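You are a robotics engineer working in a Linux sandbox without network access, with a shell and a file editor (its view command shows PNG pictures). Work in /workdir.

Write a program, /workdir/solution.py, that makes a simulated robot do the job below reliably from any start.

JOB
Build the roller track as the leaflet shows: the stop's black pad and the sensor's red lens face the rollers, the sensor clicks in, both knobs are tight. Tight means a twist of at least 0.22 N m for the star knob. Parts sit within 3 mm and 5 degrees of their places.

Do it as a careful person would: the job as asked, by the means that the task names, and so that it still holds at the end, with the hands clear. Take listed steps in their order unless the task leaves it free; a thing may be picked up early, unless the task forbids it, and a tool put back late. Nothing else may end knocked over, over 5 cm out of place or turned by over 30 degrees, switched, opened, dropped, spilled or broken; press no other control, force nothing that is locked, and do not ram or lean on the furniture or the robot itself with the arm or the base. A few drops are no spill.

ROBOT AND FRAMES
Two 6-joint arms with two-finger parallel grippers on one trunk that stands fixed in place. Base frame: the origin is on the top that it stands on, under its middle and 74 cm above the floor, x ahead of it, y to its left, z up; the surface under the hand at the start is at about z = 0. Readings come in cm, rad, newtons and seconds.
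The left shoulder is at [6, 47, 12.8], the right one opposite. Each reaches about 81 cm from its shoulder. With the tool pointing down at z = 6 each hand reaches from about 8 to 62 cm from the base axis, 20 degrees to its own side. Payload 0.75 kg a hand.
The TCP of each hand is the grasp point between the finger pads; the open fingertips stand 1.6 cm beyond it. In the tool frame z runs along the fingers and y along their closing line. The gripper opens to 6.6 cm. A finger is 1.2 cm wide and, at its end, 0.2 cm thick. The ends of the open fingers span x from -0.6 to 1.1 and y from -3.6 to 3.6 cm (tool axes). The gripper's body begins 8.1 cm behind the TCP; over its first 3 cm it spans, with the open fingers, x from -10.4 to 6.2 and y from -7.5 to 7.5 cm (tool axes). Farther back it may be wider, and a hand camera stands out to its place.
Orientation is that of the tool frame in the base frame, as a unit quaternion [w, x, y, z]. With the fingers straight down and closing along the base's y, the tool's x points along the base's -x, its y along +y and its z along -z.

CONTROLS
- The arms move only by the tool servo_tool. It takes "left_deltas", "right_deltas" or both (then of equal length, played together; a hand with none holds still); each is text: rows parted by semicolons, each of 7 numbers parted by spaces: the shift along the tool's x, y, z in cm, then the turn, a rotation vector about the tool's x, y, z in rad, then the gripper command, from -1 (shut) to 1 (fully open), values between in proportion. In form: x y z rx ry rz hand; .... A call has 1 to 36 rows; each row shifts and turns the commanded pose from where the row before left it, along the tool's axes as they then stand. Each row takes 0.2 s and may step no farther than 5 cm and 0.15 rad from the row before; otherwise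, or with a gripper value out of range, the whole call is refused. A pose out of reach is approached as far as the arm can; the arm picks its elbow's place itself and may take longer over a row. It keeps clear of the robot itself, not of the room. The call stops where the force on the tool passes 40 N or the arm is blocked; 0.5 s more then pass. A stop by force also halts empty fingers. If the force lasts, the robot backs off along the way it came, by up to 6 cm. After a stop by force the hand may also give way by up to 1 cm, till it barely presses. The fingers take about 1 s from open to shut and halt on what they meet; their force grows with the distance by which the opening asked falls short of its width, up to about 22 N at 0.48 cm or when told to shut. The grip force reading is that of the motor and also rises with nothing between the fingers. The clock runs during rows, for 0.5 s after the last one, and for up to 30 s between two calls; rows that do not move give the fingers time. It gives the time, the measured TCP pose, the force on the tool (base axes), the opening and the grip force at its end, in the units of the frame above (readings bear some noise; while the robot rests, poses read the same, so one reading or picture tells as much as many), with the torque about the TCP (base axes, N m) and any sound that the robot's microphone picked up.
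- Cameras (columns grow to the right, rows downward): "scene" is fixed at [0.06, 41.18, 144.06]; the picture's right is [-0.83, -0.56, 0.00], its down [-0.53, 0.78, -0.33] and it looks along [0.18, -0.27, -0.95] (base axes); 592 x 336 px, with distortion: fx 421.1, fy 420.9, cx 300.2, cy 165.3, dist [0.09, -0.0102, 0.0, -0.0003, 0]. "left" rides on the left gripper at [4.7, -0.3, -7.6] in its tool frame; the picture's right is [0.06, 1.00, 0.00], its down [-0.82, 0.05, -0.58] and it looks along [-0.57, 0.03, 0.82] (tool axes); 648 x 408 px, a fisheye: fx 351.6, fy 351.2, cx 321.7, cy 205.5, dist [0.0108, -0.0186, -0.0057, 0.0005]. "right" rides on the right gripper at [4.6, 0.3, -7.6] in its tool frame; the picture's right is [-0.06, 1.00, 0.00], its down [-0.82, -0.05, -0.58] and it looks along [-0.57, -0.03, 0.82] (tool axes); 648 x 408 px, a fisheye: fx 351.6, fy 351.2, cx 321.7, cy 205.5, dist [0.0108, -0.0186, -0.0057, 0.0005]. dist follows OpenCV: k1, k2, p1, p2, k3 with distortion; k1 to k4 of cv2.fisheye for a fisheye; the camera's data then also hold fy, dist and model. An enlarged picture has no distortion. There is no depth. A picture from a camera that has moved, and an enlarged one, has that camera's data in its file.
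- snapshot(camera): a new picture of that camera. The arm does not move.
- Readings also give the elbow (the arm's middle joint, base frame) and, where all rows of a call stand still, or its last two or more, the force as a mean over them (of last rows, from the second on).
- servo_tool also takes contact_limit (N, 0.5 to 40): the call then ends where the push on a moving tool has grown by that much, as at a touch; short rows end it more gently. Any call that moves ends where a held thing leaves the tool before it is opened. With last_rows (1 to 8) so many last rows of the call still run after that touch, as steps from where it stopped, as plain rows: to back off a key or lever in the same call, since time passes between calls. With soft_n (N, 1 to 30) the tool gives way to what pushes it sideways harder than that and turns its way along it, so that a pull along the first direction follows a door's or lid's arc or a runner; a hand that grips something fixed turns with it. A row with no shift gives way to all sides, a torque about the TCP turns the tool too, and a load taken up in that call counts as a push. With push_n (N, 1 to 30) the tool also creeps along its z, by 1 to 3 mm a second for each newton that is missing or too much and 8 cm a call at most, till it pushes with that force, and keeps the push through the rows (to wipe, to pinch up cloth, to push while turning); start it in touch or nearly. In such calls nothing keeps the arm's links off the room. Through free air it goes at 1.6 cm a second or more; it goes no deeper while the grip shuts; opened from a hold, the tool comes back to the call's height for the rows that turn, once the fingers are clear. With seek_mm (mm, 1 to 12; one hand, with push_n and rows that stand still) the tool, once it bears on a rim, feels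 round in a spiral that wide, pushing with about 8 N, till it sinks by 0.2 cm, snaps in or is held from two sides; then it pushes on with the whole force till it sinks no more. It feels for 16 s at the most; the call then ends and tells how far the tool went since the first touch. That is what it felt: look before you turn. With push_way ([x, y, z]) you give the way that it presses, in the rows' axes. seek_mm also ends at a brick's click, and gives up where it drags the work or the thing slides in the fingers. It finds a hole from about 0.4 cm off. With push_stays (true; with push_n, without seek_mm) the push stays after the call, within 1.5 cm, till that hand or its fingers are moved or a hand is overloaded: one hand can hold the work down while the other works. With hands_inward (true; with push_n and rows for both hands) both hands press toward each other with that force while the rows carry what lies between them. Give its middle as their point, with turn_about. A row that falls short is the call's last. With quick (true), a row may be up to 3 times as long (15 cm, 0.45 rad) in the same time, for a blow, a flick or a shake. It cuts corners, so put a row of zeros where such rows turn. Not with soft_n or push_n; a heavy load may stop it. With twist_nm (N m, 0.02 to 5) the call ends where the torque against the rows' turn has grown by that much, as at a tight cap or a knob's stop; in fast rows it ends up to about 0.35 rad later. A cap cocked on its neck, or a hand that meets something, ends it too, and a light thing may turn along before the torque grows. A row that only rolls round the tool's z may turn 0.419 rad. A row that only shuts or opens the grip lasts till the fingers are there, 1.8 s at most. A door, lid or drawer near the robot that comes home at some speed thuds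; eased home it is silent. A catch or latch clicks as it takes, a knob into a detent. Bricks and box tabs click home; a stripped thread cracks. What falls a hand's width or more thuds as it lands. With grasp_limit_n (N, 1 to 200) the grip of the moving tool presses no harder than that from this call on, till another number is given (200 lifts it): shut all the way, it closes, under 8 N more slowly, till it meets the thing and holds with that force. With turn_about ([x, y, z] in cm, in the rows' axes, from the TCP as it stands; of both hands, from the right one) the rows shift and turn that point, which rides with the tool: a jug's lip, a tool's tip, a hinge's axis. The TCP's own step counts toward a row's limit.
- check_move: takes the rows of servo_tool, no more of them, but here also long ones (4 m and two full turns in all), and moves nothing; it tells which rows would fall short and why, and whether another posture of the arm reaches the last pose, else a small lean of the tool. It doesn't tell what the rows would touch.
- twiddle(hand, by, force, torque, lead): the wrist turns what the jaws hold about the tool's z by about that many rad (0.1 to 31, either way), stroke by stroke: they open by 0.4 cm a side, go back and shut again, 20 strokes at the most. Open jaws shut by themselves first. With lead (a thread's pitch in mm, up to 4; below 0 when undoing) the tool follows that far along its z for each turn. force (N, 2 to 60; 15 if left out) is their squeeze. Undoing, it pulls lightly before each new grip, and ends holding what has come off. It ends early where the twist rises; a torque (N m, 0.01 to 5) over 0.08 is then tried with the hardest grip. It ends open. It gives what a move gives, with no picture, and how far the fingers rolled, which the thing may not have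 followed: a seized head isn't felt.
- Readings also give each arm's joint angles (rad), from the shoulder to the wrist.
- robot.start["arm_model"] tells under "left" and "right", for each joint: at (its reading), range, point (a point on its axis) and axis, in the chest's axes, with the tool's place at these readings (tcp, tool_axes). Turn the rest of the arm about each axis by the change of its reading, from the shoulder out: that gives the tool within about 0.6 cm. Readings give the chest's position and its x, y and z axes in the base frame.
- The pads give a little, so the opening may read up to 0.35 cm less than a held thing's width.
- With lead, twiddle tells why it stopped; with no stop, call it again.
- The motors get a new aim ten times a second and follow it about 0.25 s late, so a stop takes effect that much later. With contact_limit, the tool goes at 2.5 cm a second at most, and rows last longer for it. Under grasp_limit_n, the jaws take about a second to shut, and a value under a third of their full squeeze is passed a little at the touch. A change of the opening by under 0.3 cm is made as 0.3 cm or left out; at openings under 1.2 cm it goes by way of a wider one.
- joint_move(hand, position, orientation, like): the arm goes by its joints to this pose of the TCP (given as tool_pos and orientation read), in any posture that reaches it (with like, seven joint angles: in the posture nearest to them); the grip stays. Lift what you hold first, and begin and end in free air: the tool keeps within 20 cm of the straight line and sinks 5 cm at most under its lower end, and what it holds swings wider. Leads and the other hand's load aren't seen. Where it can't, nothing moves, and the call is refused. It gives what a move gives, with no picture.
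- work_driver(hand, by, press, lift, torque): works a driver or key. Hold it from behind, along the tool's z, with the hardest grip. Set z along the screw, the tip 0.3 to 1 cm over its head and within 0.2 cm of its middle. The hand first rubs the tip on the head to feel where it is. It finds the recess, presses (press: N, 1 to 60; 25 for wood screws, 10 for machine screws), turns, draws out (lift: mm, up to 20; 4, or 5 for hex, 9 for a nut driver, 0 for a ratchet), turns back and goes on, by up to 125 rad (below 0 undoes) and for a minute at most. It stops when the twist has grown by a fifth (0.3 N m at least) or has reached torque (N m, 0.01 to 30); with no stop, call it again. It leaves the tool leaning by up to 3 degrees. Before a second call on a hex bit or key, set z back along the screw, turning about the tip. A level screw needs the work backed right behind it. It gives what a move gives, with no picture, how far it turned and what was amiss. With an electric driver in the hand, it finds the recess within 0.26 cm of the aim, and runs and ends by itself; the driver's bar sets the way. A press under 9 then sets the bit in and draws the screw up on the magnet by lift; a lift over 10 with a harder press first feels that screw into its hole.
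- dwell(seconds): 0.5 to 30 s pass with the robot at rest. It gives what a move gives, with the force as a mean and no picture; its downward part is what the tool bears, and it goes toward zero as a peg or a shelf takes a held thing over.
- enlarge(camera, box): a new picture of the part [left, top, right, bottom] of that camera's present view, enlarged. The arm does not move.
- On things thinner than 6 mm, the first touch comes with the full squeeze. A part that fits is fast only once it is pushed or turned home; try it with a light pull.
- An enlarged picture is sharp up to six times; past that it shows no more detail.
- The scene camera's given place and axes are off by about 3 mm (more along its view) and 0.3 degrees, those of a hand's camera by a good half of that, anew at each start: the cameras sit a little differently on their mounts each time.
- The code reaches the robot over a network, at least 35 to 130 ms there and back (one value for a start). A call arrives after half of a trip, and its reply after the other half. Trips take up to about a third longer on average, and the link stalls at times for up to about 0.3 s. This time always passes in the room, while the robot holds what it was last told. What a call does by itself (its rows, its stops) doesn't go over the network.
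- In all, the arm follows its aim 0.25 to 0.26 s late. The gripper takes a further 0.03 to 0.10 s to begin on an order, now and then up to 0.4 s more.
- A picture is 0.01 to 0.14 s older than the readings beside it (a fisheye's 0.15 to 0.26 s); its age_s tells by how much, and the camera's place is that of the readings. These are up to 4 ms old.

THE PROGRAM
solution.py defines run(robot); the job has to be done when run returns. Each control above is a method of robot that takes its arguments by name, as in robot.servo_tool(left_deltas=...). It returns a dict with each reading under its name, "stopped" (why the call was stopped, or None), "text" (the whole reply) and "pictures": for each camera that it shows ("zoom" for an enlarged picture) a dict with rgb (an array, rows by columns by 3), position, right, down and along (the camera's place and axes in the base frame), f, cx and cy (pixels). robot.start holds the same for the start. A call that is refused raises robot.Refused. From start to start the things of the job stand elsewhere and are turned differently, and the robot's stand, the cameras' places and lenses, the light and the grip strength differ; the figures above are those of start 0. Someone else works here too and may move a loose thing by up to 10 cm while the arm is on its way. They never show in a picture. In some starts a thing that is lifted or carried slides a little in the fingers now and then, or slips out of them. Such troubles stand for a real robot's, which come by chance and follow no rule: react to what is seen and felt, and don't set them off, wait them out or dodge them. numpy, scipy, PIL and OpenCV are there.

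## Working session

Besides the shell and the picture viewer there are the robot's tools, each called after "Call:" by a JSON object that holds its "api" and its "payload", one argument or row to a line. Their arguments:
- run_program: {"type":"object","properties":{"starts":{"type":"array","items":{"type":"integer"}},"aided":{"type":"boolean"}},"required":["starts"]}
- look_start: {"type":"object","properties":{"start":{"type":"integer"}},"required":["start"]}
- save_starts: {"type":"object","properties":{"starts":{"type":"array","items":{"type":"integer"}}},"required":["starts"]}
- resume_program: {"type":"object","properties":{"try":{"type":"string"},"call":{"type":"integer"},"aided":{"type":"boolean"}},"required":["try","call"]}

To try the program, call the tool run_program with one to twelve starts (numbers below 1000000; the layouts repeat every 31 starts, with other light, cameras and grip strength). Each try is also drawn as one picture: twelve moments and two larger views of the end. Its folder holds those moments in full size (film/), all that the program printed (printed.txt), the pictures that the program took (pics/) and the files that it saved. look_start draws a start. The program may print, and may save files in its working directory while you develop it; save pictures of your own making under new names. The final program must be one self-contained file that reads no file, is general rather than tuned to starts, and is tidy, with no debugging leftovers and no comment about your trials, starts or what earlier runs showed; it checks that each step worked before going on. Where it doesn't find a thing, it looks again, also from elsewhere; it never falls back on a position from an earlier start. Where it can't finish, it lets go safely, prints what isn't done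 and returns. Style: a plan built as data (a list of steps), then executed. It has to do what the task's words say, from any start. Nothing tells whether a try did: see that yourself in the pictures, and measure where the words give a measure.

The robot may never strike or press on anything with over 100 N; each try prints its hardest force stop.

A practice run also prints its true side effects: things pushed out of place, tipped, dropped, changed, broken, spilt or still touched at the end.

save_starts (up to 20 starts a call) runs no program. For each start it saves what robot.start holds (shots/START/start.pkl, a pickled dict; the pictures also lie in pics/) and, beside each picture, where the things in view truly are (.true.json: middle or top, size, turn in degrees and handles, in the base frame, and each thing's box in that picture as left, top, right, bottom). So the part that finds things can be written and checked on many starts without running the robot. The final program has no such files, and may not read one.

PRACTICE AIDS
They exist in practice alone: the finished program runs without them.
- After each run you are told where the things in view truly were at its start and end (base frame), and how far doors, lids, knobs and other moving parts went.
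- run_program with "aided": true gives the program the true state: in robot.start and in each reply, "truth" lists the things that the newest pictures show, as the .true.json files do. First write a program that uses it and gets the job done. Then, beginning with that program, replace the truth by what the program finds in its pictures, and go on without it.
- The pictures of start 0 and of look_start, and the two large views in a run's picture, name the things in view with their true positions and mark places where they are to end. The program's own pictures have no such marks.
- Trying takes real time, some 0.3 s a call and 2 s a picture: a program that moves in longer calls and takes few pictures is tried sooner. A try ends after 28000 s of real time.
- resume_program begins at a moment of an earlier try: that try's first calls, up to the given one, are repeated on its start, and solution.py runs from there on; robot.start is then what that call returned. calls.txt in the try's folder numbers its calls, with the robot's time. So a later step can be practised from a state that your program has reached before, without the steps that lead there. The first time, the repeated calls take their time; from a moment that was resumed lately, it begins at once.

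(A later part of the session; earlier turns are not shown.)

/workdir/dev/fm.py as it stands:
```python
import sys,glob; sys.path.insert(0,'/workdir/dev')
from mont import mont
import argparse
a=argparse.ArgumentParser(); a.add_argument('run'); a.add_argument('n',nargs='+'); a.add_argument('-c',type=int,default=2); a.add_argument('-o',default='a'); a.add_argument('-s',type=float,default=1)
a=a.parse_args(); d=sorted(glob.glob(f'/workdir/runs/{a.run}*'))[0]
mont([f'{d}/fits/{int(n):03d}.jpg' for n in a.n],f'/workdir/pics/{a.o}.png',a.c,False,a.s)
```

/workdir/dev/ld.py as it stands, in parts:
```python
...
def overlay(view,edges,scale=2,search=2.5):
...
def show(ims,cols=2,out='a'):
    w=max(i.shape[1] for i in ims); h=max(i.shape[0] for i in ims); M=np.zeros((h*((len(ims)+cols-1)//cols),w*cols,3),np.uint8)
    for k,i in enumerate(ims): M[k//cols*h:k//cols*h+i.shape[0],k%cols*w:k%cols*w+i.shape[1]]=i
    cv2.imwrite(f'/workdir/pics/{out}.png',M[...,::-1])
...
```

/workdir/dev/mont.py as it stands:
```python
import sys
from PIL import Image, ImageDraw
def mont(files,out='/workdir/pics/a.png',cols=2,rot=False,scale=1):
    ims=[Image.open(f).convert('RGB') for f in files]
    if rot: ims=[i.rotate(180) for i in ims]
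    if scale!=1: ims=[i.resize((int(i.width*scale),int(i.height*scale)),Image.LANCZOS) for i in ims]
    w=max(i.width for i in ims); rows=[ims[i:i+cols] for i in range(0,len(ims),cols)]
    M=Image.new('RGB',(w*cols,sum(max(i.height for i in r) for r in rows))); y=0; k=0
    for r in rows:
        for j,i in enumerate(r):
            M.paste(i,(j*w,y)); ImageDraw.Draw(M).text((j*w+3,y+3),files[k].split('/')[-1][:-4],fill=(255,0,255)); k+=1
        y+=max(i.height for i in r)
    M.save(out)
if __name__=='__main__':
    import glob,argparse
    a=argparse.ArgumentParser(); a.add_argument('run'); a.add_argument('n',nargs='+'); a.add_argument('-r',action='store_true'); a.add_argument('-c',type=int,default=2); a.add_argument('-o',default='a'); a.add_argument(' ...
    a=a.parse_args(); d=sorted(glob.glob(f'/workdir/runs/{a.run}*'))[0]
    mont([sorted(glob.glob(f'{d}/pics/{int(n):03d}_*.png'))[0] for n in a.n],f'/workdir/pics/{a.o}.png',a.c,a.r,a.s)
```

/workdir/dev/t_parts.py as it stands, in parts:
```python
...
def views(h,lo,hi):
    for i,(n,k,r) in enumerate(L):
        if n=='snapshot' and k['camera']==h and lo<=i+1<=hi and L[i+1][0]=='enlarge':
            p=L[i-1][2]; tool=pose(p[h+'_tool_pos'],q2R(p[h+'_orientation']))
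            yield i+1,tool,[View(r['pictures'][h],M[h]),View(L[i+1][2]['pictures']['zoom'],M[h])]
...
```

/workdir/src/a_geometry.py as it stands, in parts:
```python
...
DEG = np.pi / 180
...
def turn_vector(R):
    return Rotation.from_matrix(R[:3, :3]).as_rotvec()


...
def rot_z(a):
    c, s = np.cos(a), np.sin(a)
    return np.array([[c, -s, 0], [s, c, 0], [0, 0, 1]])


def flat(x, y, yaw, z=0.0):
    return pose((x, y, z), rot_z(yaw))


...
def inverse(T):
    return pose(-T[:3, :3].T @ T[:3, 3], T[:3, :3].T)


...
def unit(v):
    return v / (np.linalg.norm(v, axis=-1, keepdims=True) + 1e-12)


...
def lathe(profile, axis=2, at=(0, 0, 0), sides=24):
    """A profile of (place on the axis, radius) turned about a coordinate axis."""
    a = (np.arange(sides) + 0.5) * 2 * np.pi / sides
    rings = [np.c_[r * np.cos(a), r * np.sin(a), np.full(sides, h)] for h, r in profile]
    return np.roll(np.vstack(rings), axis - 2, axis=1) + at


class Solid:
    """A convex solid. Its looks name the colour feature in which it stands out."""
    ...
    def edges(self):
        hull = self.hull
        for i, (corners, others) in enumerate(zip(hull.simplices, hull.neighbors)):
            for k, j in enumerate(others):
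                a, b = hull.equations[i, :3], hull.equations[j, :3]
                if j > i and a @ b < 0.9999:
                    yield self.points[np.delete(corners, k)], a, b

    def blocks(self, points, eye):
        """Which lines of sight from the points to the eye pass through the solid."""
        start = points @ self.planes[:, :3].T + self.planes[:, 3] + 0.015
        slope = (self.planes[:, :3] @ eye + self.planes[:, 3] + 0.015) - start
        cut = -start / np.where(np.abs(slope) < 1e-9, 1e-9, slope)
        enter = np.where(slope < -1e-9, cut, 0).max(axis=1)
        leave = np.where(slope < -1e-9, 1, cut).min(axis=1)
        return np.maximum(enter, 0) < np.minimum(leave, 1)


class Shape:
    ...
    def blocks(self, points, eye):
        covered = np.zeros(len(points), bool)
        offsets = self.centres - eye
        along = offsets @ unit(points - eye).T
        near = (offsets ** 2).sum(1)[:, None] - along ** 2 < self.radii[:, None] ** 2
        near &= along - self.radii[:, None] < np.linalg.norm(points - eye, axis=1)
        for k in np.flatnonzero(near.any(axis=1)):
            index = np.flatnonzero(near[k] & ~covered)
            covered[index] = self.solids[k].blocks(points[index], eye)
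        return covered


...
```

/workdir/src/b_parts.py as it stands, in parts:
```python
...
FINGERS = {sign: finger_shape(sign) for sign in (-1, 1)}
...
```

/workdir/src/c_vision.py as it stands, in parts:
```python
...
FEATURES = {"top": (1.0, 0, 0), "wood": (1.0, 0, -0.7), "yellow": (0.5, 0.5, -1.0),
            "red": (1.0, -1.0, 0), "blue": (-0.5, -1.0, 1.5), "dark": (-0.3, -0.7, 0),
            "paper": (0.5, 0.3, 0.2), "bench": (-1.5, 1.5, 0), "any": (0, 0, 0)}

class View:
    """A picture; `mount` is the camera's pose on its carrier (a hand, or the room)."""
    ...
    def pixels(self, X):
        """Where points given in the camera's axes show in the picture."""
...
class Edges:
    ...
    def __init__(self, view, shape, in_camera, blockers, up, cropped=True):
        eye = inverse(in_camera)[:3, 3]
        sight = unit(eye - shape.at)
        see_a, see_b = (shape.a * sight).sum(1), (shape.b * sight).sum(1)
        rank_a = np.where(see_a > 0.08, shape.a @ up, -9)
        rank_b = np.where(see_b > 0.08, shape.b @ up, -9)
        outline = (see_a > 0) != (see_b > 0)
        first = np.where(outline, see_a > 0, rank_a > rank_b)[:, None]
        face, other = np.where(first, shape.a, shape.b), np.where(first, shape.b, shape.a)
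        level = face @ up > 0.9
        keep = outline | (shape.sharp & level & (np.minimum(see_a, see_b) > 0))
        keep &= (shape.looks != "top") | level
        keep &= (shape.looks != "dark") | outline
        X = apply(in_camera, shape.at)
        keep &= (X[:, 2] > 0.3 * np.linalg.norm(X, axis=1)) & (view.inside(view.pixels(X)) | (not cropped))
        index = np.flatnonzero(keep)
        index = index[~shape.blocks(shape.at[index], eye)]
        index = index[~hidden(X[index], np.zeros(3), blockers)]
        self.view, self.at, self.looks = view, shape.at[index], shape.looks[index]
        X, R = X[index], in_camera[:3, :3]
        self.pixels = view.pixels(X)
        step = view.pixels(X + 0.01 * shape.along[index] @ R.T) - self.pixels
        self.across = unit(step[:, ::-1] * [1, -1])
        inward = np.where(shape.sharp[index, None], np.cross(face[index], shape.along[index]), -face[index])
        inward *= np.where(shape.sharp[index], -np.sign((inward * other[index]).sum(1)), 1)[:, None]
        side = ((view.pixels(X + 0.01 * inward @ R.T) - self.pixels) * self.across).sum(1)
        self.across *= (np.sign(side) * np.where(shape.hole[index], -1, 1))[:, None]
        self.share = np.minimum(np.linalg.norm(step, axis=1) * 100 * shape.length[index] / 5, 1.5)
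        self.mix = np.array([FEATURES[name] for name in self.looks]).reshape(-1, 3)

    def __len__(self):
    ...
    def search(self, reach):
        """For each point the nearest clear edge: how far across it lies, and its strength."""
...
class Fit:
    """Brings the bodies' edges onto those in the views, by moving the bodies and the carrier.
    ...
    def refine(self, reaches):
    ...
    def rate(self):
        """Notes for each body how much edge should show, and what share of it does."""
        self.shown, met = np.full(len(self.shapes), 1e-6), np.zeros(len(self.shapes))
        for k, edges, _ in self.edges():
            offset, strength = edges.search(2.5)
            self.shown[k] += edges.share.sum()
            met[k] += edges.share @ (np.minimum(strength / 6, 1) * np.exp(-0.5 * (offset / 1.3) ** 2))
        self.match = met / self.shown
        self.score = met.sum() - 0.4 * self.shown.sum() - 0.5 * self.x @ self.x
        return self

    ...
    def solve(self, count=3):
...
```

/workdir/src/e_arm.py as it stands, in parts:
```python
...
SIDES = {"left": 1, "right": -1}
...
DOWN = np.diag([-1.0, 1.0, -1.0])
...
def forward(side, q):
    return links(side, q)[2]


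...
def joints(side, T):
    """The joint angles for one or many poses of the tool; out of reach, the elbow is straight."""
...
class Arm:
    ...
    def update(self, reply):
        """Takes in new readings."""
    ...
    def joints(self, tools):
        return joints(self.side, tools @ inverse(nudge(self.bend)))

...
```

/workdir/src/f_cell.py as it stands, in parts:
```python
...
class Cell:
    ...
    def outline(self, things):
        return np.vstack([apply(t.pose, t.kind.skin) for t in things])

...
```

```bash
cd /workdir; grep -v -e travel -e sweep runs/010_start3/dev.log | cut -c1-170 | head -120
```

```text
1|6   >> servo_tool {} None left joints allow a turn about the tool's z of: [1.222, -4.712]
2|11   >> servo_tool {} None right joints allow a turn about the tool's z of: [4.712, -1.222]
5|12 sort frame ['237.5/0.82', '302.8/0.95']
5|12 fit#1  scene z x1.2 frame m0.95 n556 d0.38/1.1 e[0.5  0.15 0.  ]
6|20   >> servo_tool {} None left joints allow a turn about the tool's z of: [2.967, -2.967]
8|21 fit#2  left  x1.4 frame m0.90 n375 d2.19/3.2 e[ 0.03 -0.1  -0.  ]
9|25   >> servo_tool {} None left joints allow a turn about the tool's z of: [4.189, -1.92]
11|26 sort frame ['183.5/0.92', '162.2/0.83']
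11|26 fit#3  left  x3.0 frame m0.92 n361 d0.26/0.5 e[ 0.21 -0.13  0.  ]
12|34   >> servo_tool {} None left joints allow a turn about the tool's z of: [1.745, -4.189]
14|35 fit#4  left  x1.8 frame m0.93 n361 d0.18/0.1 e[ 0.58 -0.17  0.  ]
15|39   >> servo_tool {} None left joints allow a turn about the tool's z of: [2.967, -2.967]
17|40 fit#5  left  x1.7 frame m0.90 n409 d0.13/0.2 e[ 0.55 -0.15 -0.  ]
18|47   >> servo_tool {} None left joints allow a turn about the tool's z of: [1.222, -4.712]
19|53   >> servo_tool {} None right joints allow a turn about the tool's z of: [2.967, -2.967]
21|54 fit#6  right  x2.3 frame m0.91 n389 d2.42/5.0 e[ 0.6 -0.2 -0. ]
22|58   >> servo_tool {} None right joints allow a turn about the tool's z of: [4.189, -1.92]
24|59 sort frame ['215.8/0.94', '186.2/0.87']
24|59 fit#7  right  x3.6 frame m0.94 n412 d0.40/0.2 e[ 0.72 -0.09  0.  ]
25|67   >> servo_tool {} None right joints allow a turn about the tool's z of: [1.745, -4.189]
27|68 fit#8  right  x2.0 frame m0.94 n332 d0.17/0.2 e[0.9  0.09 0.  ]
28|72   >> servo_tool {} None right joints allow a turn about the tool's z of: [2.967, -2.967]
30|73 fit#9  right  x2.0 frame m0.94 n422 d0.12/0.3 e[0.88 0.07 0.  ]
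31|80   >> servo_tool {} None right joints allow a turn about the tool's z of: [4.712, -1.396]
34|81 sort cradle ['170.0/0.81']
34|81 fit#10  scene z x0.4 cradle m0.81 n412 d0.09/0.3 e[1.2 0.2 0. ]
35|81 sort cradle ['153.5/0.78']
35|81 fit#11  scene z x1.0 cradle m0.78 n403 d0.45/1.5 e[1.1 0.4 0. ]
36|81 sort brake roller ['58.7/0.89']
36|81 fit#12  scene z x0.2 brake roller m0.89 n120 d0.04/0.0 e[ 0.98  0.09 -0.  ]
37|81 sort brake roller ['60.1/0.91']
37|81 fit#13  scene z x0.6 brake roller m0.91 n118 d0.09/0.0 e[ 0.77  0.01 -0.  ]
38|81 sort steel roller ['50.8/0.83']
38|81 fit#14  scene z x0.2 steel roller m0.83 n119 d0.02/0.0 e[0.98 0.13 0.  ]
38|81 sort steel roller ['60.0/0.90']
38|81 fit#15  scene z x0.2 steel roller m0.90 n120 d0.02/0.0 e[ 1.09  0.07 -0.  ]
39|81 sort steel roller ['59.8/0.91']
39|81 fit#16  scene z x0.4 steel roller m0.91 n118 d0.06/0.0 e[ 0.73  0.04 -0.  ]
39|81 sort steel roller ['44.0/0.78']
39|81 fit#17  scene z x0.3 steel roller m0.78 n117 d0.04/0.0 e[0.82 0.05 0.  ]
39|81 sort leaflet ['39.3/0.98']
39|81 fit#18  scene  x0.4 leaflet m0.98 n68 d0.16/0.5 
39|81 sort bench ['26.5/0.90']
39|81 fit#19  scene  x0.4 bench m0.90 n54 d0.25/0.1 
40|81 sort guide rail ['204.0/0.99']
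40|81 fit#20  scene z x0.8 guide rail m0.99 n347 d0.32/1.8 e[ 1.2   0.3  -0.02]
41|81 sort guide rail ['199.6/0.99']
41|81 fit#21  scene z x0.6 guide rail m0.99 n338 d0.22/1.0 e[ 1.    0.2  -0.02]
42|81 sort end stop ['59.4/0.66', '99.1/0.83']
42|81 fit#22  scene z x0.6 end stop m0.83 n231 d0.21/1.1 e[ 0.88 -0.05  0.  ]
43|81 sort sensor ['42.4/0.83', '32.8/0.73']
43|81 fit#23  scene z x0.5 sensor m0.83 n99 d0.36/2.3 e[1.1 0.  0. ]
44|81 sort star knob ['6.5/0.50']
44|81 fit#24 no scene z x0.5 star knob m0.50 n65 d0.14/5.9 e[ 1.2   0.   -0.05]
45|81 sort star knob ['7.5/0.64']
45|81 fit#25  scene z x0.8 star knob m0.64 n33 d0.64/0.8 e[ 0.9  -0.5  -0.05]
46|95   >> servo_tool {} None left joints allow a turn about the tool's z of: [2.967, -2.967]
49|96 sort star knob ['-21.7/0.24']
49|96 fit#26 no left z x1.2 star knob m0.24 n127 d0.43/12.3 e[ 0.9   0.3  -0.05]
51|96 sort star knob ['7.8/0.57']
51|96 fit#27 no scene z x1.0 star knob m0.57 n49 d0.06/12.4 e[ 1.2   0.   -0.05]
52|102   >> servo_tool {} None left joints allow a turn about the tool's z of: [1.222, -4.712]
53|106   >> servo_tool {} None right joints allow a turn about the tool's z of: [2.967, -2.967]
57|107 sort star knob ['6.8/0.51']
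57|107 fit#28 no scene z x1.1 star knob m0.51 n65 d0.23/12.8 e[ 1.2   0.3  -0.05]
58|112   >> servo_tool {} None right joints allow a turn about the tool's z of: [4.712, -1.396]
59|119   >> servo_tool {} None left joints allow a turn about the tool's z of: [4.014, -1.92]
62|120 sort star knob ['10.5/0.51']
62|120 fit#29 no left z x1.6 star knob m0.51 n110 d0.74/14.2 e[ 1.2   0.3  -0.05]
64|120 sort star knob ['6.3/0.51']
64|120 fit#30 no scene z x1.1 star knob m0.51 n65 d0.23/13.0 e[ 1.2   0.3  -0.05]
65|128   >> servo_tool {} None left joints allow a turn about the tool's z of: [1.222, -4.712]
66|135   >> servo_tool {} None right joints allow a turn about the tool's z of: [1.745, -4.189]
70|136 sort star knob ['6.6/0.50']
70|136 fit#31 no scene z x0.5 star knob m0.50 n65 d0.14/5.8 e[ 1.2   0.   -0.05]
71|144   >> servo_tool {} None right joints allow a turn about the tool's z of: [4.712, -1.396]
72|150   >> servo_tool {} None left joints allow a turn about the tool's z of: [2.967, -2.967]
76|151 sort star knob ['6.6/0.51']
76|151 fit#32 no scene z x1.1 star knob m0.51 n65 d0.23/12.7 e[ 1.2   0.3  -0.05]
77|158   >> servo_tool {} None left joints allow a turn about the tool's z of: [1.222, -4.712]
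78|164   >> servo_tool {} None right joints allow a turn about the tool's z of: [2.967, -2.967]
81|165 sort star knob ['14.1/0.54']
81|165 fit#33 no right z x1.3 star knob m0.54 n103 d0.21/8.4 e[ 0.9  -0.3  -0.05]
81|165 sort star knob ['13.0/0.58']
81|165 fit#34 no right z x3.3 star knob m0.58 n105 d2.30/8.1 e[-0.9  -2.1  -0.05]
83|165 sort star knob ['7.0/0.51']
83|165 fit#35 no scene z x0.5 star knob m0.51 n64 d0.13/5.7 e[ 1.2   0.   -0.05]
84|173   >> servo_tool {} None right joints allow a turn about the tool's z of: [4.712, -1.396]
85|176   >> servo_tool {} None left joints allow a turn about the tool's z of: [2.443, -3.491]
88|178 sort star knob ['-8.1/0.34']
88|178 fit#36 no left z x1.1 star knob m0.34 n127 d0.30/12.4 e[ 0.6   0.3  -0.05]
90|178 sort star knob ['7.2/0.52']
90|178 fit#37 no scene z x1.1 star knob m0.52 n65 d0.26/12.8 e[ 1.2   0.3  -0.05]
91|183   >> servo_tool {} None left joints allow a turn about the tool's z of: [1.222, -4.712]
92|187   >> servo_tool {} None right joints allow a turn about the tool's z of: [3.491, -2.618]
96|188 sort star knob ['6.6/0.50']
96|188 fit#38 no scene z x0.5 star knob m0.50 n64 d0.14/5.7 e[ 1.2   0.   -0.05]
97|193   >> servo_tool {} None right joints allow a turn about the tool's z of: [4.712, -1.396]
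98|197   >> servo_tool {} None left joints allow a turn about the tool's z of: [2.967, -2.967]
101|198 sort star knob ['12.7/0.54']
101|198 fit#39 no left z x1.9 star knob m0.54 n107 d0.84/12.7 e[ 1.8   0.3  -0.05]
102|198 sort star knob ['-11.2/0.25']
102|198 fit#40 no left z x2.2 star knob m0.25 n59 d1.60/7.0 e[-48.3  -75.6   -0.05]
102|198 sort star knob ['-25.5/0.12']
102|198 fit#41 no left z x1.4 star knob m0.12 n87 d1.13/6.0 e[-51.3  -72.3   -0.05]
102|198 sort star knob ['-7.8/0.30']
102|198 fit#42 no left z x2.1 star knob m0.30 n56 d0.40/24.7 e[-47.1  -77.7   -0.05]
104|198 sort star knob ['6.6/0.50']
104|198 fit#43 no scene z x0.5 star knob m0.50 n65 d0.14/5.8 e[ 1.2   0.   -0.05]
105|204   >> servo_tool {} None left joints allow a turn about the tool's z of: [1.222, -4.712]
106|207   >> servo_tool {} None right joints allow a turn about the tool's z of: [2.967, -2.967]|the right upper arm leant on something, up to 29 N
107|208   >> dwell {'seconds': 0.5} None the right upper arm leant on something, up to 28 N
109|208 sort star knob ['-7.0/0.24']
109|208 fit#44 no right z x1.5 star knob m0.24 n37 d1.17/4.9 e[-25.8  -14.9   -0.05]
109|208 sort star knob ['-5.9/0.32']
109|208 fit#45 no right z x2.2 star knob m0.32 n44 d1.62/0.4 e[-22.2  -13.1   -0.05]
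111|208 sort star knob ['8.5/0.53']
111|208 fit#46 no scene z x0.5 star knob m0.53 n64 d0.13/5.4 e[ 1.2   0.   -0.05]
111|208 NOT FOUND ['star knob']
111|208 left off [ 0.56  0.    0.25 -1.61 -3.02  1.28] sd [0.13 0.21 0.33 0.1  0.18 0.23] sag [ 0.74  0.45 -0.72 -0.82  0.19  0.64] fr [0.   0.21 0.29 0.   0.17 0.  ]
```

```bash
cd /workdir; python3 dev/fm.py 010_start3 24 25 26 29 33 36 -c 3 -s 0.8; python3 - <<'E'
exec(open('/workdir/dev/ld.py').read())
M=pickle.load(open('runs/010_start3/moves.pkl','rb'))
for m in M:
    if m[0]=='left': print(m[9],m[2],(m[3]-m[2])/DEG,m[4].astype(int))
E
```

```text
1 [-0.19 -0.52  2.09  0.2   1.57 -1.68] [ 1.05 -0.18 -0.12 -1.14 -0.03  1.19] [-1 -1  1  1 -1 -1]
6 [ 1.02  0.2   1.16 -0.    1.78 -0.01] [ 0.21  0.8  -1.11 -0.01  0.56  0.14] [ 1  1 -1 -1  1  1]
9 [1.12 0.49 1.   0.02 1.7  1.13] [ 0.07  0.4  -0.32  0.4  -0.26  0.25] [ 1  1 -1  1 -1  1]
12 [ 0.9   0.55  0.97  0.03  1.67 -1.18] [-0.35  0.29 -0.18  0.16  0.07 -0.54] [-1  1 -1  1 -1 -1]
15 [ 0.98  0.24  1.55  0.03  1.22 -0.04] [ 0.26 -0.54  0.04  0.13 -0.01  0.46] [ 1 -1  1  1 -1  1]
18 [-0.21 -0.52  2.09  0.22  1.62 -1.7 ] [ 1.21  0.12 -0.48 -0.96  0.42  1.1 ] [-1 -1  1  1  1 -1]
46 [ 0.42 -0.16  1.65  0.04  1.72 -0.04] [ 0.97  0.89 -1.05 -0.82  0.18  1.03] [ 1  1 -1 -1  1  1]
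52 [-0.19 -0.51  2.08  0.21  1.62 -1.69] [ 0.89  0.21 -0.53 -0.76  0.31  0.95] [-1 -1  1  1 -1 -1]
59 [ 0.61 -0.59  1.98  0.02  1.78  1.11] [ 0.98  0.71 -1.19 -0.43  0.61  0.81] [ 1 -1 -1 -1  1  1]
65 [-0.18 -0.48  2.07  0.21  1.63 -1.68] [ 1.01  0.26 -0.3  -1.04 -0.    0.94] [-1  1  1  1 -1 -1]
72 [ 1.01  0.26  1.11  0.01  1.82 -0.02] [ 0.13  0.41 -0.51  0.27  0.07  0.52] [ 1  1 -1 -1  1  1]
77 [-0.18 -0.5   2.07  0.21  1.62 -1.68] [ 0.93  0.02 -0.26 -0.99  0.07  1.05] [-1 -1  1  1 -1 -1]
85 [ 0.05  0.21  1.2   0.04  1.8  -0.48] [ 0.91  0.48 -1.12 -1.25  0.21  0.61] [ 1  1 -1 -1  1  1]
91 [-0.18 -0.5   2.07  0.2   1.63 -1.67] [ 0.89  0.02 -0.26 -1.    0.03  0.83] [-1 -1  1  1 -1 -1]
98 [ 1.16 -0.56  1.97  0.    1.77 -0.03] [-0.01  0.54 -1.05  0.31  0.56 -0.21] [ 1 -1 -1 -1  1  1]
105 [-0.18 -0.49  2.08  0.21  1.63 -1.68] [ 0.9   0.58 -0.46 -0.92 -0.07  0.79] [-1  1  1  1 -1 -1]
```

View /workdir/pics/a.png

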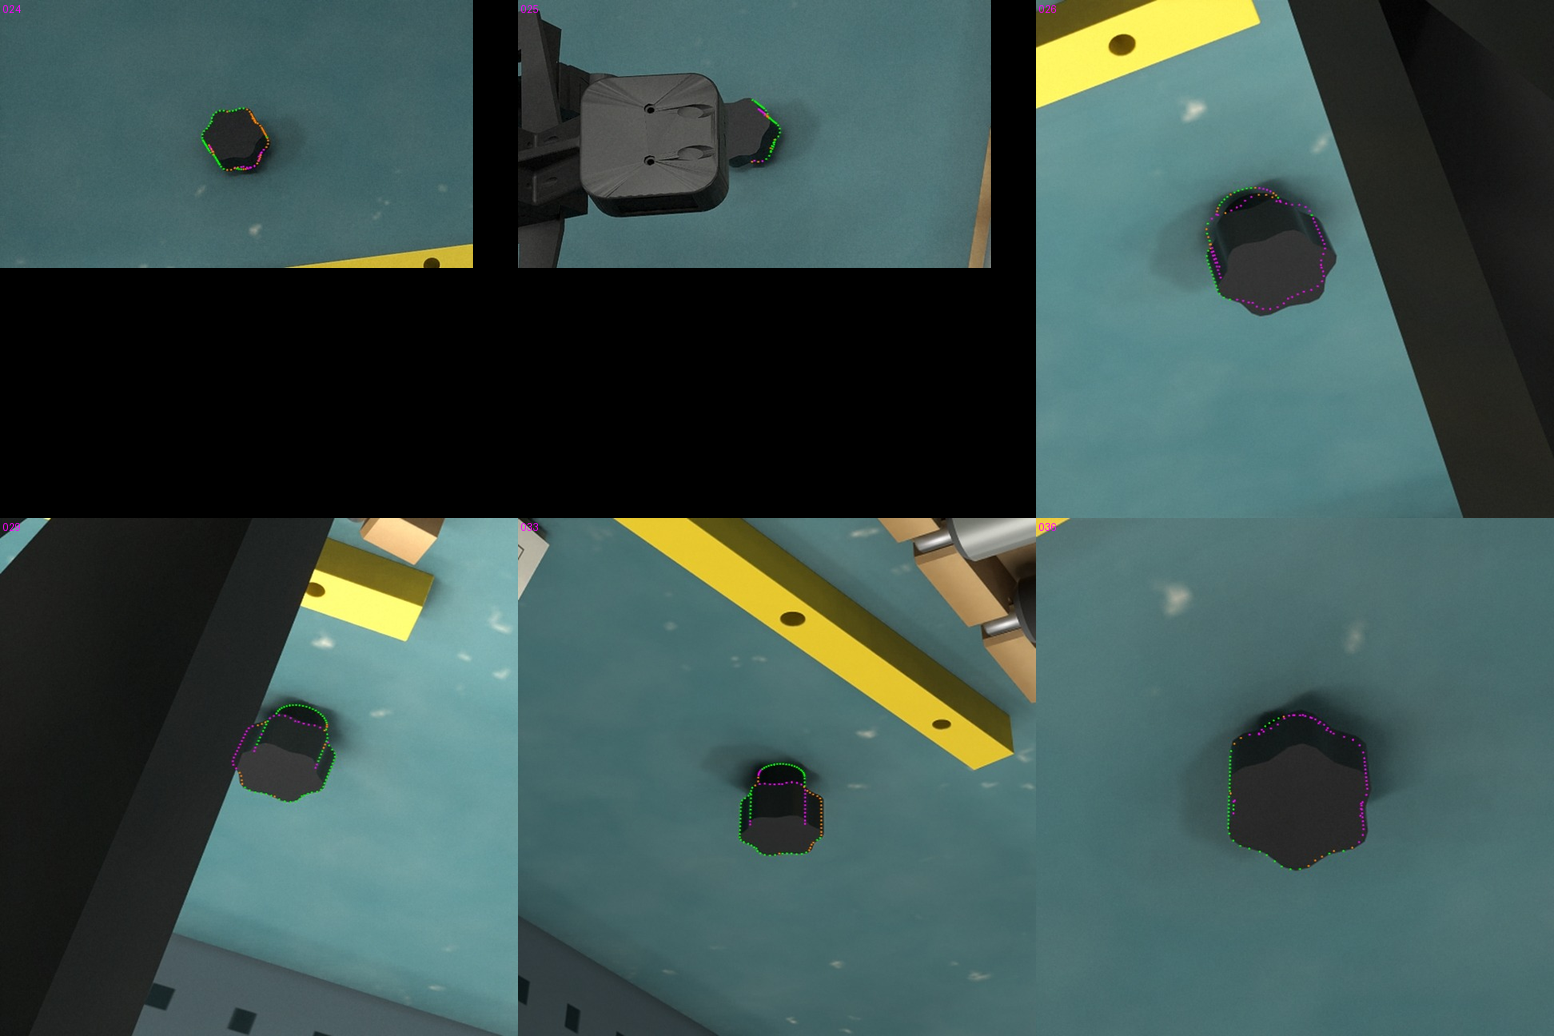

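```bash
cd /workdir; cat > dev/t_aim.py <<'E'
exec(open('/workdir/dev/ld.py').read())
from scipy.optimize import least_squares
for run in sys.argv[1:]:
  M=pickle.load(open(f'runs/{run}/moves.pkl','rb')); st=int(run.split('start')[1]); S=pickle.load(open(f'shots/{st}/start.pkl','rb'))
  for h,side in SIDES.items():
    m=[x for x in M if x[0]==h and x[6]][:15]; q0=np.delete(S[h+'_joint angles'],2); A0=forward(side,q0)
    sag=np.array([0.04,-0.57,0.2,0.07,-0.15,-0.22])*DEG; fr=np.array([0.3,0.83,0.25,0.17,0.15,0.37])*DEG
    def res(p):
        X=forward(side,q0+p[:6]*DEG)@inverse(A0)
        return np.r_[np.concatenate([(joints(side,X@forward(side,x[3]))-x[2]-sag-x[4]*fr)/DEG-p[6:12]-x[4]*p[12:] for x in m]),p[6:]*.5]
    r=least_squares(res,np.zeros(18)); C0=forward(side,q0+r.x[:6]*DEG)
    print(run,h,'slack0',r.x[:6],'dsag',r.x[6:12],'dfr',r.x[12:],'rms',r.fun[:-12].reshape(-1,6).std(0)); print('   read0',A0[:3,3],turn_vector(A0[:3,:3]@DOWN.T)/DEG,'cmd0',C0[:3,3],turn_vector(C0[:3,:3]@DOWN.T)/DEG)
E
python3 dev/t_aim.py 010_start3 010_start2; grep -c leant runs/010_start2/dev.log; grep leant runs/010_start2/dev.log | head -3; tail -n 21 runs/010_start2/dev.log
```

```text
010_start3 left slack0 [-0.02 -1.05  0.34 -0.05 -0.71  0.07] dsag [-0.    0.07 -0.15 -0.04 -0.41  0.29] dfr [-0.01 -0.71  0.13 -0.03 -0.07  0.01] rms [0.13 0.25 0.17 0.11 0.16 0.14]
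   read0 [33.84  9.9  23.85] [ 1.12  0.84 -0.4 ] cmd0 [33.84  9.96 24.53] [ 0.01 -0.06 -0.3 ]
010_start3 right slack0 [-0.31 -0.33  0.43 -0.   -0.97  0.01] dsag [ 0.    0.25  0.16 -0.03 -0.73  0.41] dfr [ 0.02 -0.63  0.08 -0.14 -0.09 -0.02] rms [0.76 0.45 0.26 0.14 0.22 0.17]
   read0 [ 37.85 -26.04  24.1 ] [-0.8   1.01  0.28] cmd0 [ 38.08 -26.14  24.09] [-0.32  0.28 -0.04]
010_start2 left slack0 [-0.04 -0.81 -0.46 -0.22  0.01  0.19] dsag [-0.    0.   -0.62 -0.19  0.08  0.56] dfr [-0.05 -0.55  0.17 -0.07 -0.1   0.06] rms [0.12 0.2  0.21 0.13 0.17 0.18]
   read0 [34.37  7.92 24.98] [ 1.02  0.88 -0.49] cmd0 [34.4   8.06 25.89] [ 0.12 -0.04 -0.19]
010_start2 right slack0 [-0.   -0.66 -0.11 -0.12 -0.41  0.2 ] dsag [ 0.   -0.07 -0.41 -0.05 -0.2   0.44] dfr [ 0.09 -0.55  0.13 -0.03 -0.1   0.03] rms [0.21 0.34 0.16 0.14 0.16 0.18]
   read0 [ 29.46 -19.69  28.56] [-0.64  0.7   0.2 ] cmd0 [ 29.48 -19.73  29.03] [ 0.18 -0.16 -0.03]
2
151|296   >> servo_tool {} None right joints allow a turn about the tool's z of: [2.967, -3.142]|the right upper arm leant on something, up to 37 N|hardest press of base, trunk or arm so far: 36 N
152|297   >> dwell {'seconds': 0.5} None the right upper arm leant on something, up to 31 N|hardest press of base, trunk or arm so far: 36 N
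156|297 sweep scene star knob 0.37 [ 28.5 -41.4]
156|297 NOT FOUND ['star knob']
156|297 left off [-0.    0.18  0.29 -2.06  0.38 -2.19] sd [0.17 0.21 0.28 0.09 0.14 0.31] sag [ 0.91  0.63 -1.18 -0.86  0.46  0.77] fr [0.   0.28 0.43 0.   0.25 0.  ]
156|297 right off [-0.22 -0.04  0.1   2.13 -1.89 -5.28] sd [0.17 0.21 0.33 0.1  0.18 0.3 ] sag [ 0.79  0.13 -0.51 -0.42  0.12  0.17] fr [0.22 0.23 0.35 0.   0.05 0.02]
156|297    frame [29.28  2.86  3.26] -88 e[0.15 0.36 0.  ]
156|297    cradle [ 28.54 -28.91   1.3 ] 85 e[ 0.74 -0.31  0.  ]
156|297    cradle [32.4  30.67  1.3 ] 96 e[-0.2   0.57 -0.  ]
156|297    brake roller [ 28.58 -28.92   2.2 ] 85 e[ 0.78 -0.42  0.  ]
156|297    brake roller [ 28.88 -35.05   1.15] 85 e[ 1.08 -6.55 -1.05]
156|297    steel roller [ 29.08 -23.33   2.2 ] 85 e[ 0.78 -0.33  0.  ]
156|297    steel roller [59.7  -4.82  1.15] 1 e[31.4  18.18 -1.05]
156|297    steel roller [32.92 25.16  2.2 ] 96 e[-0.18  0.56  0.  ]
156|297    steel roller [31.77 36.3   2.2 ] 96 e[-0.33  0.5   0.  ]
156|297    leaflet [70.27  0.45 13.25] 1 
156|297    bench [18.43  4.18 50.  ] 0 
156|297    guide rail [ 49.35 -12.47   0.79] 83 e[ 0.65 -0.07 -0.01]
156|297    guide rail [50.91 27.3   0.78] 97 e[ 0.11 -1.7  -0.02]
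156|297    end stop [ 39.52 -41.58   2.5 ] 92 e[ 0.92 -0.38 -0.  ]
156|297    sensor [ 48.7  -35.48   1.  ] 100 e[ 0.9  -0.28  0.  ]
156|297    star knob [60.36 30.97  1.25] 1 e[-0.24  0.87 -0.05]
156|297 real 356s cpu 45s pics 87
```

```bash
cd /workdir; python3 - <<'E'
p='src/a_geometry.py'; s=open(p).read()
s=s.replace('''    def blocks(self, points, eye):
        covered = np.zeros(len(points), bool)
        offsets''','''    def blocks(self, points, eye, looks=None):
        """Which points the shape, or its solids with these looks, hides from the eye."""
        covered = np.zeros(len(points), bool)
        offsets''')
s=s.replace('''            index = np.flatnonzero(near[k] & ~covered)
            covered[index] = self.solids[k].blocks(points[index], eye)''','''            if looks in (None, self.solids[k].looks):
                index = np.flatnonzero(near[k] & ~covered)
                covered[index] = self.solids[k].blocks(points[index], eye)''')
open(p,'w').write(s)
p='src/c_vision.py'; s=open(p).read()
s=s.replace('''        keep &= (shape.looks != "dark") | outline
''','''        for looks in ("dark", "black"):
            dark = np.flatnonzero(keep & (shape.looks == looks))
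            behind = shape.at[dark] + 0.03 * unit(shape.a + shape.b)[dark] - 6 * sight[dark]
            keep[dark] = outline[dark] & ~shape.blocks(behind, eye, looks)
''')
s=s.replace('''"dark": (-0.3, -0.7, 0),
            "paper"''','''"dark": (-0.3, -0.7, 0), "black": (0.6, -1.4, 0),
            "paper"''')
s=s.replace('''        self.share = np.minimum(np.linalg.norm(step, axis=1) * 100 * shape.length[index] / 5, 1.5)
''','''        self.share = np.minimum(np.linalg.norm(step, axis=1) * 100 * shape.length[index] / 5, 1.5)
        self.play = np.hypot(1.2, 0.025 * view.focus[0] / np.linalg.norm(X, axis=1))      # pixels that it may be off
''')
s=s.replace('''            offset, strength = edges.search(2.5)
            self.shown[k] += edges.share.sum()
            met[k] += edges.share @ (np.minimum(strength / 6, 1) * np.exp(-0.5 * (offset / 1.3) ** 2))''','''            offset, strength = edges.search(3)
            self.shown[k] += edges.share.sum()
            met[k] += edges.share @ (np.minimum(strength / 5, 1) * np.exp(-0.5 * (offset / edges.play) ** 2))''')
open(p,'w').write(s)
E
cat >> dev/ld.py <<'E'
def loadfit(run,n):
    d=pickle.load(open(glob.glob(f'/workdir/runs/{run}*/fits/{n:03d}.pkl')[0],'rb')); v=View.__new__(View); v.__dict__.update(d['view'])
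    v.rgb=cv2.imdecode(d['png'],1); v.image=cv2.GaussianBlur(v.rgb.astype(np.float32),(0,0),0.7)
    def sh(n):
        x=FINGERS[n] if isinstance(n,int) else globals()[n]
        return x.shape if isinstance(x,Kind) else x
    f=Fit([v],d['start'][0],[(sh(a),b) for a,b in zip(d['shapes'],d['start'][1:])],np.eye(len(d['root'])),[(sh(a),b) for a,b in d['others']],[(sh(a),b) for a,b in d['riders']])
    f.root=d['root']; f.x=np.zeros(len(d['x'])); f.x0=d['x']; f.d=d; return f
def ov(f,scale=1): return overlay(f.views[0],[e for _,e,_ in f.edges()],scale)
def parfit(fits,make,P,steps,rounds=2):
    """coordinate search on shape parameters for the summed score"""
    def val(P):
        S=make(P); t=0
        for f in fits: f.shapes[0]=S; x=f.x.copy(); f.refine((4,3)); t+=f.match[0]; f.xn=f.x; f.x=x
        return t/len(fits)
    best=val(P)
    for s in steps:
      for r in range(rounds):
        for k in P:
            for d in (s,-s):
                Q=dict(P); Q[k]+=d; v=val(Q)
                if v>best:
                    best,P=v,Q
                    for f in fits: f.x=f.xn
                    break
      print(s,round(best,3),{k:round(v,3) for k,v in P.items()})
    val(P); return P
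E
python3 - <<'E'
exec(open('/workdir/dev/ld.py').read())
def mk(P):
    s=[Solid(lathe([(P['h0'],P['r']),(P['h'],P['r'])]),'black'),Solid(lathe([(0,P['hub']),(P['h0'],P['hub'])]),'black')]
    s+=[Solid(lathe([(P['h0'],P['lr']),(P['h'],P['lr'])],2,(P['R']-P['lr'])*rot_z(k*np.pi/3)[:,0],16),'black') for k in range(6)]
    return Shape(s,.15)
P=dict(h0=1.1,h=2.6,r=1.5,hub=1.0,lr=.58,R=1.8)
F=[loadfit('010_start3',n) for n in (24,26,29,33,36,39)]
for f in F:
    f.shapes[0]=mk(P); best=None; s0=f.start[1]
    for a in (0,20,40):
        f.start[1]=s0@flat(0,0,a*DEG); f.x=f.x*0; f.solve()
        if best is None or f.score>best[0]: best=(f.score,f.start[1],f.x)
    _,f.start[1],f.x=best
P=parfit(F,mk,P,(.06,.03,.015))
print([round(f.match[0],2) for f in F]); 
def crop(f):
    e=next(f.edges())[1]; c=e.pixels.mean(0).astype(int)*2; im=ov(f,2); return im[max(c[1]-230,0):c[1]+230,max(c[0]-230,0):c[0]+230]
show([crop(f) for f in F],3)
E
```

```text
0.06 0.852 {'h0': 1.16, 'h': 2.54, 'r': 1.56, 'hub': 1.0, 'lr': 0.64, 'R': 1.8}
0.03 0.865 {'h0': 1.13, 'h': 2.51, 'r': 1.56, 'hub': 1.0, 'lr': 0.64, 'R': 1.8}
0.015 0.881 {'h0': 1.115, 'h': 2.51, 'r': 1.545, 'hub': 1.0, 'lr': 0.64, 'R': 1.785}
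[np.float64(0.88), np.float64(0.91), np.float64(0.75), np.float64(0.93), np.float64(0.87), np.float64(0.94)]
```

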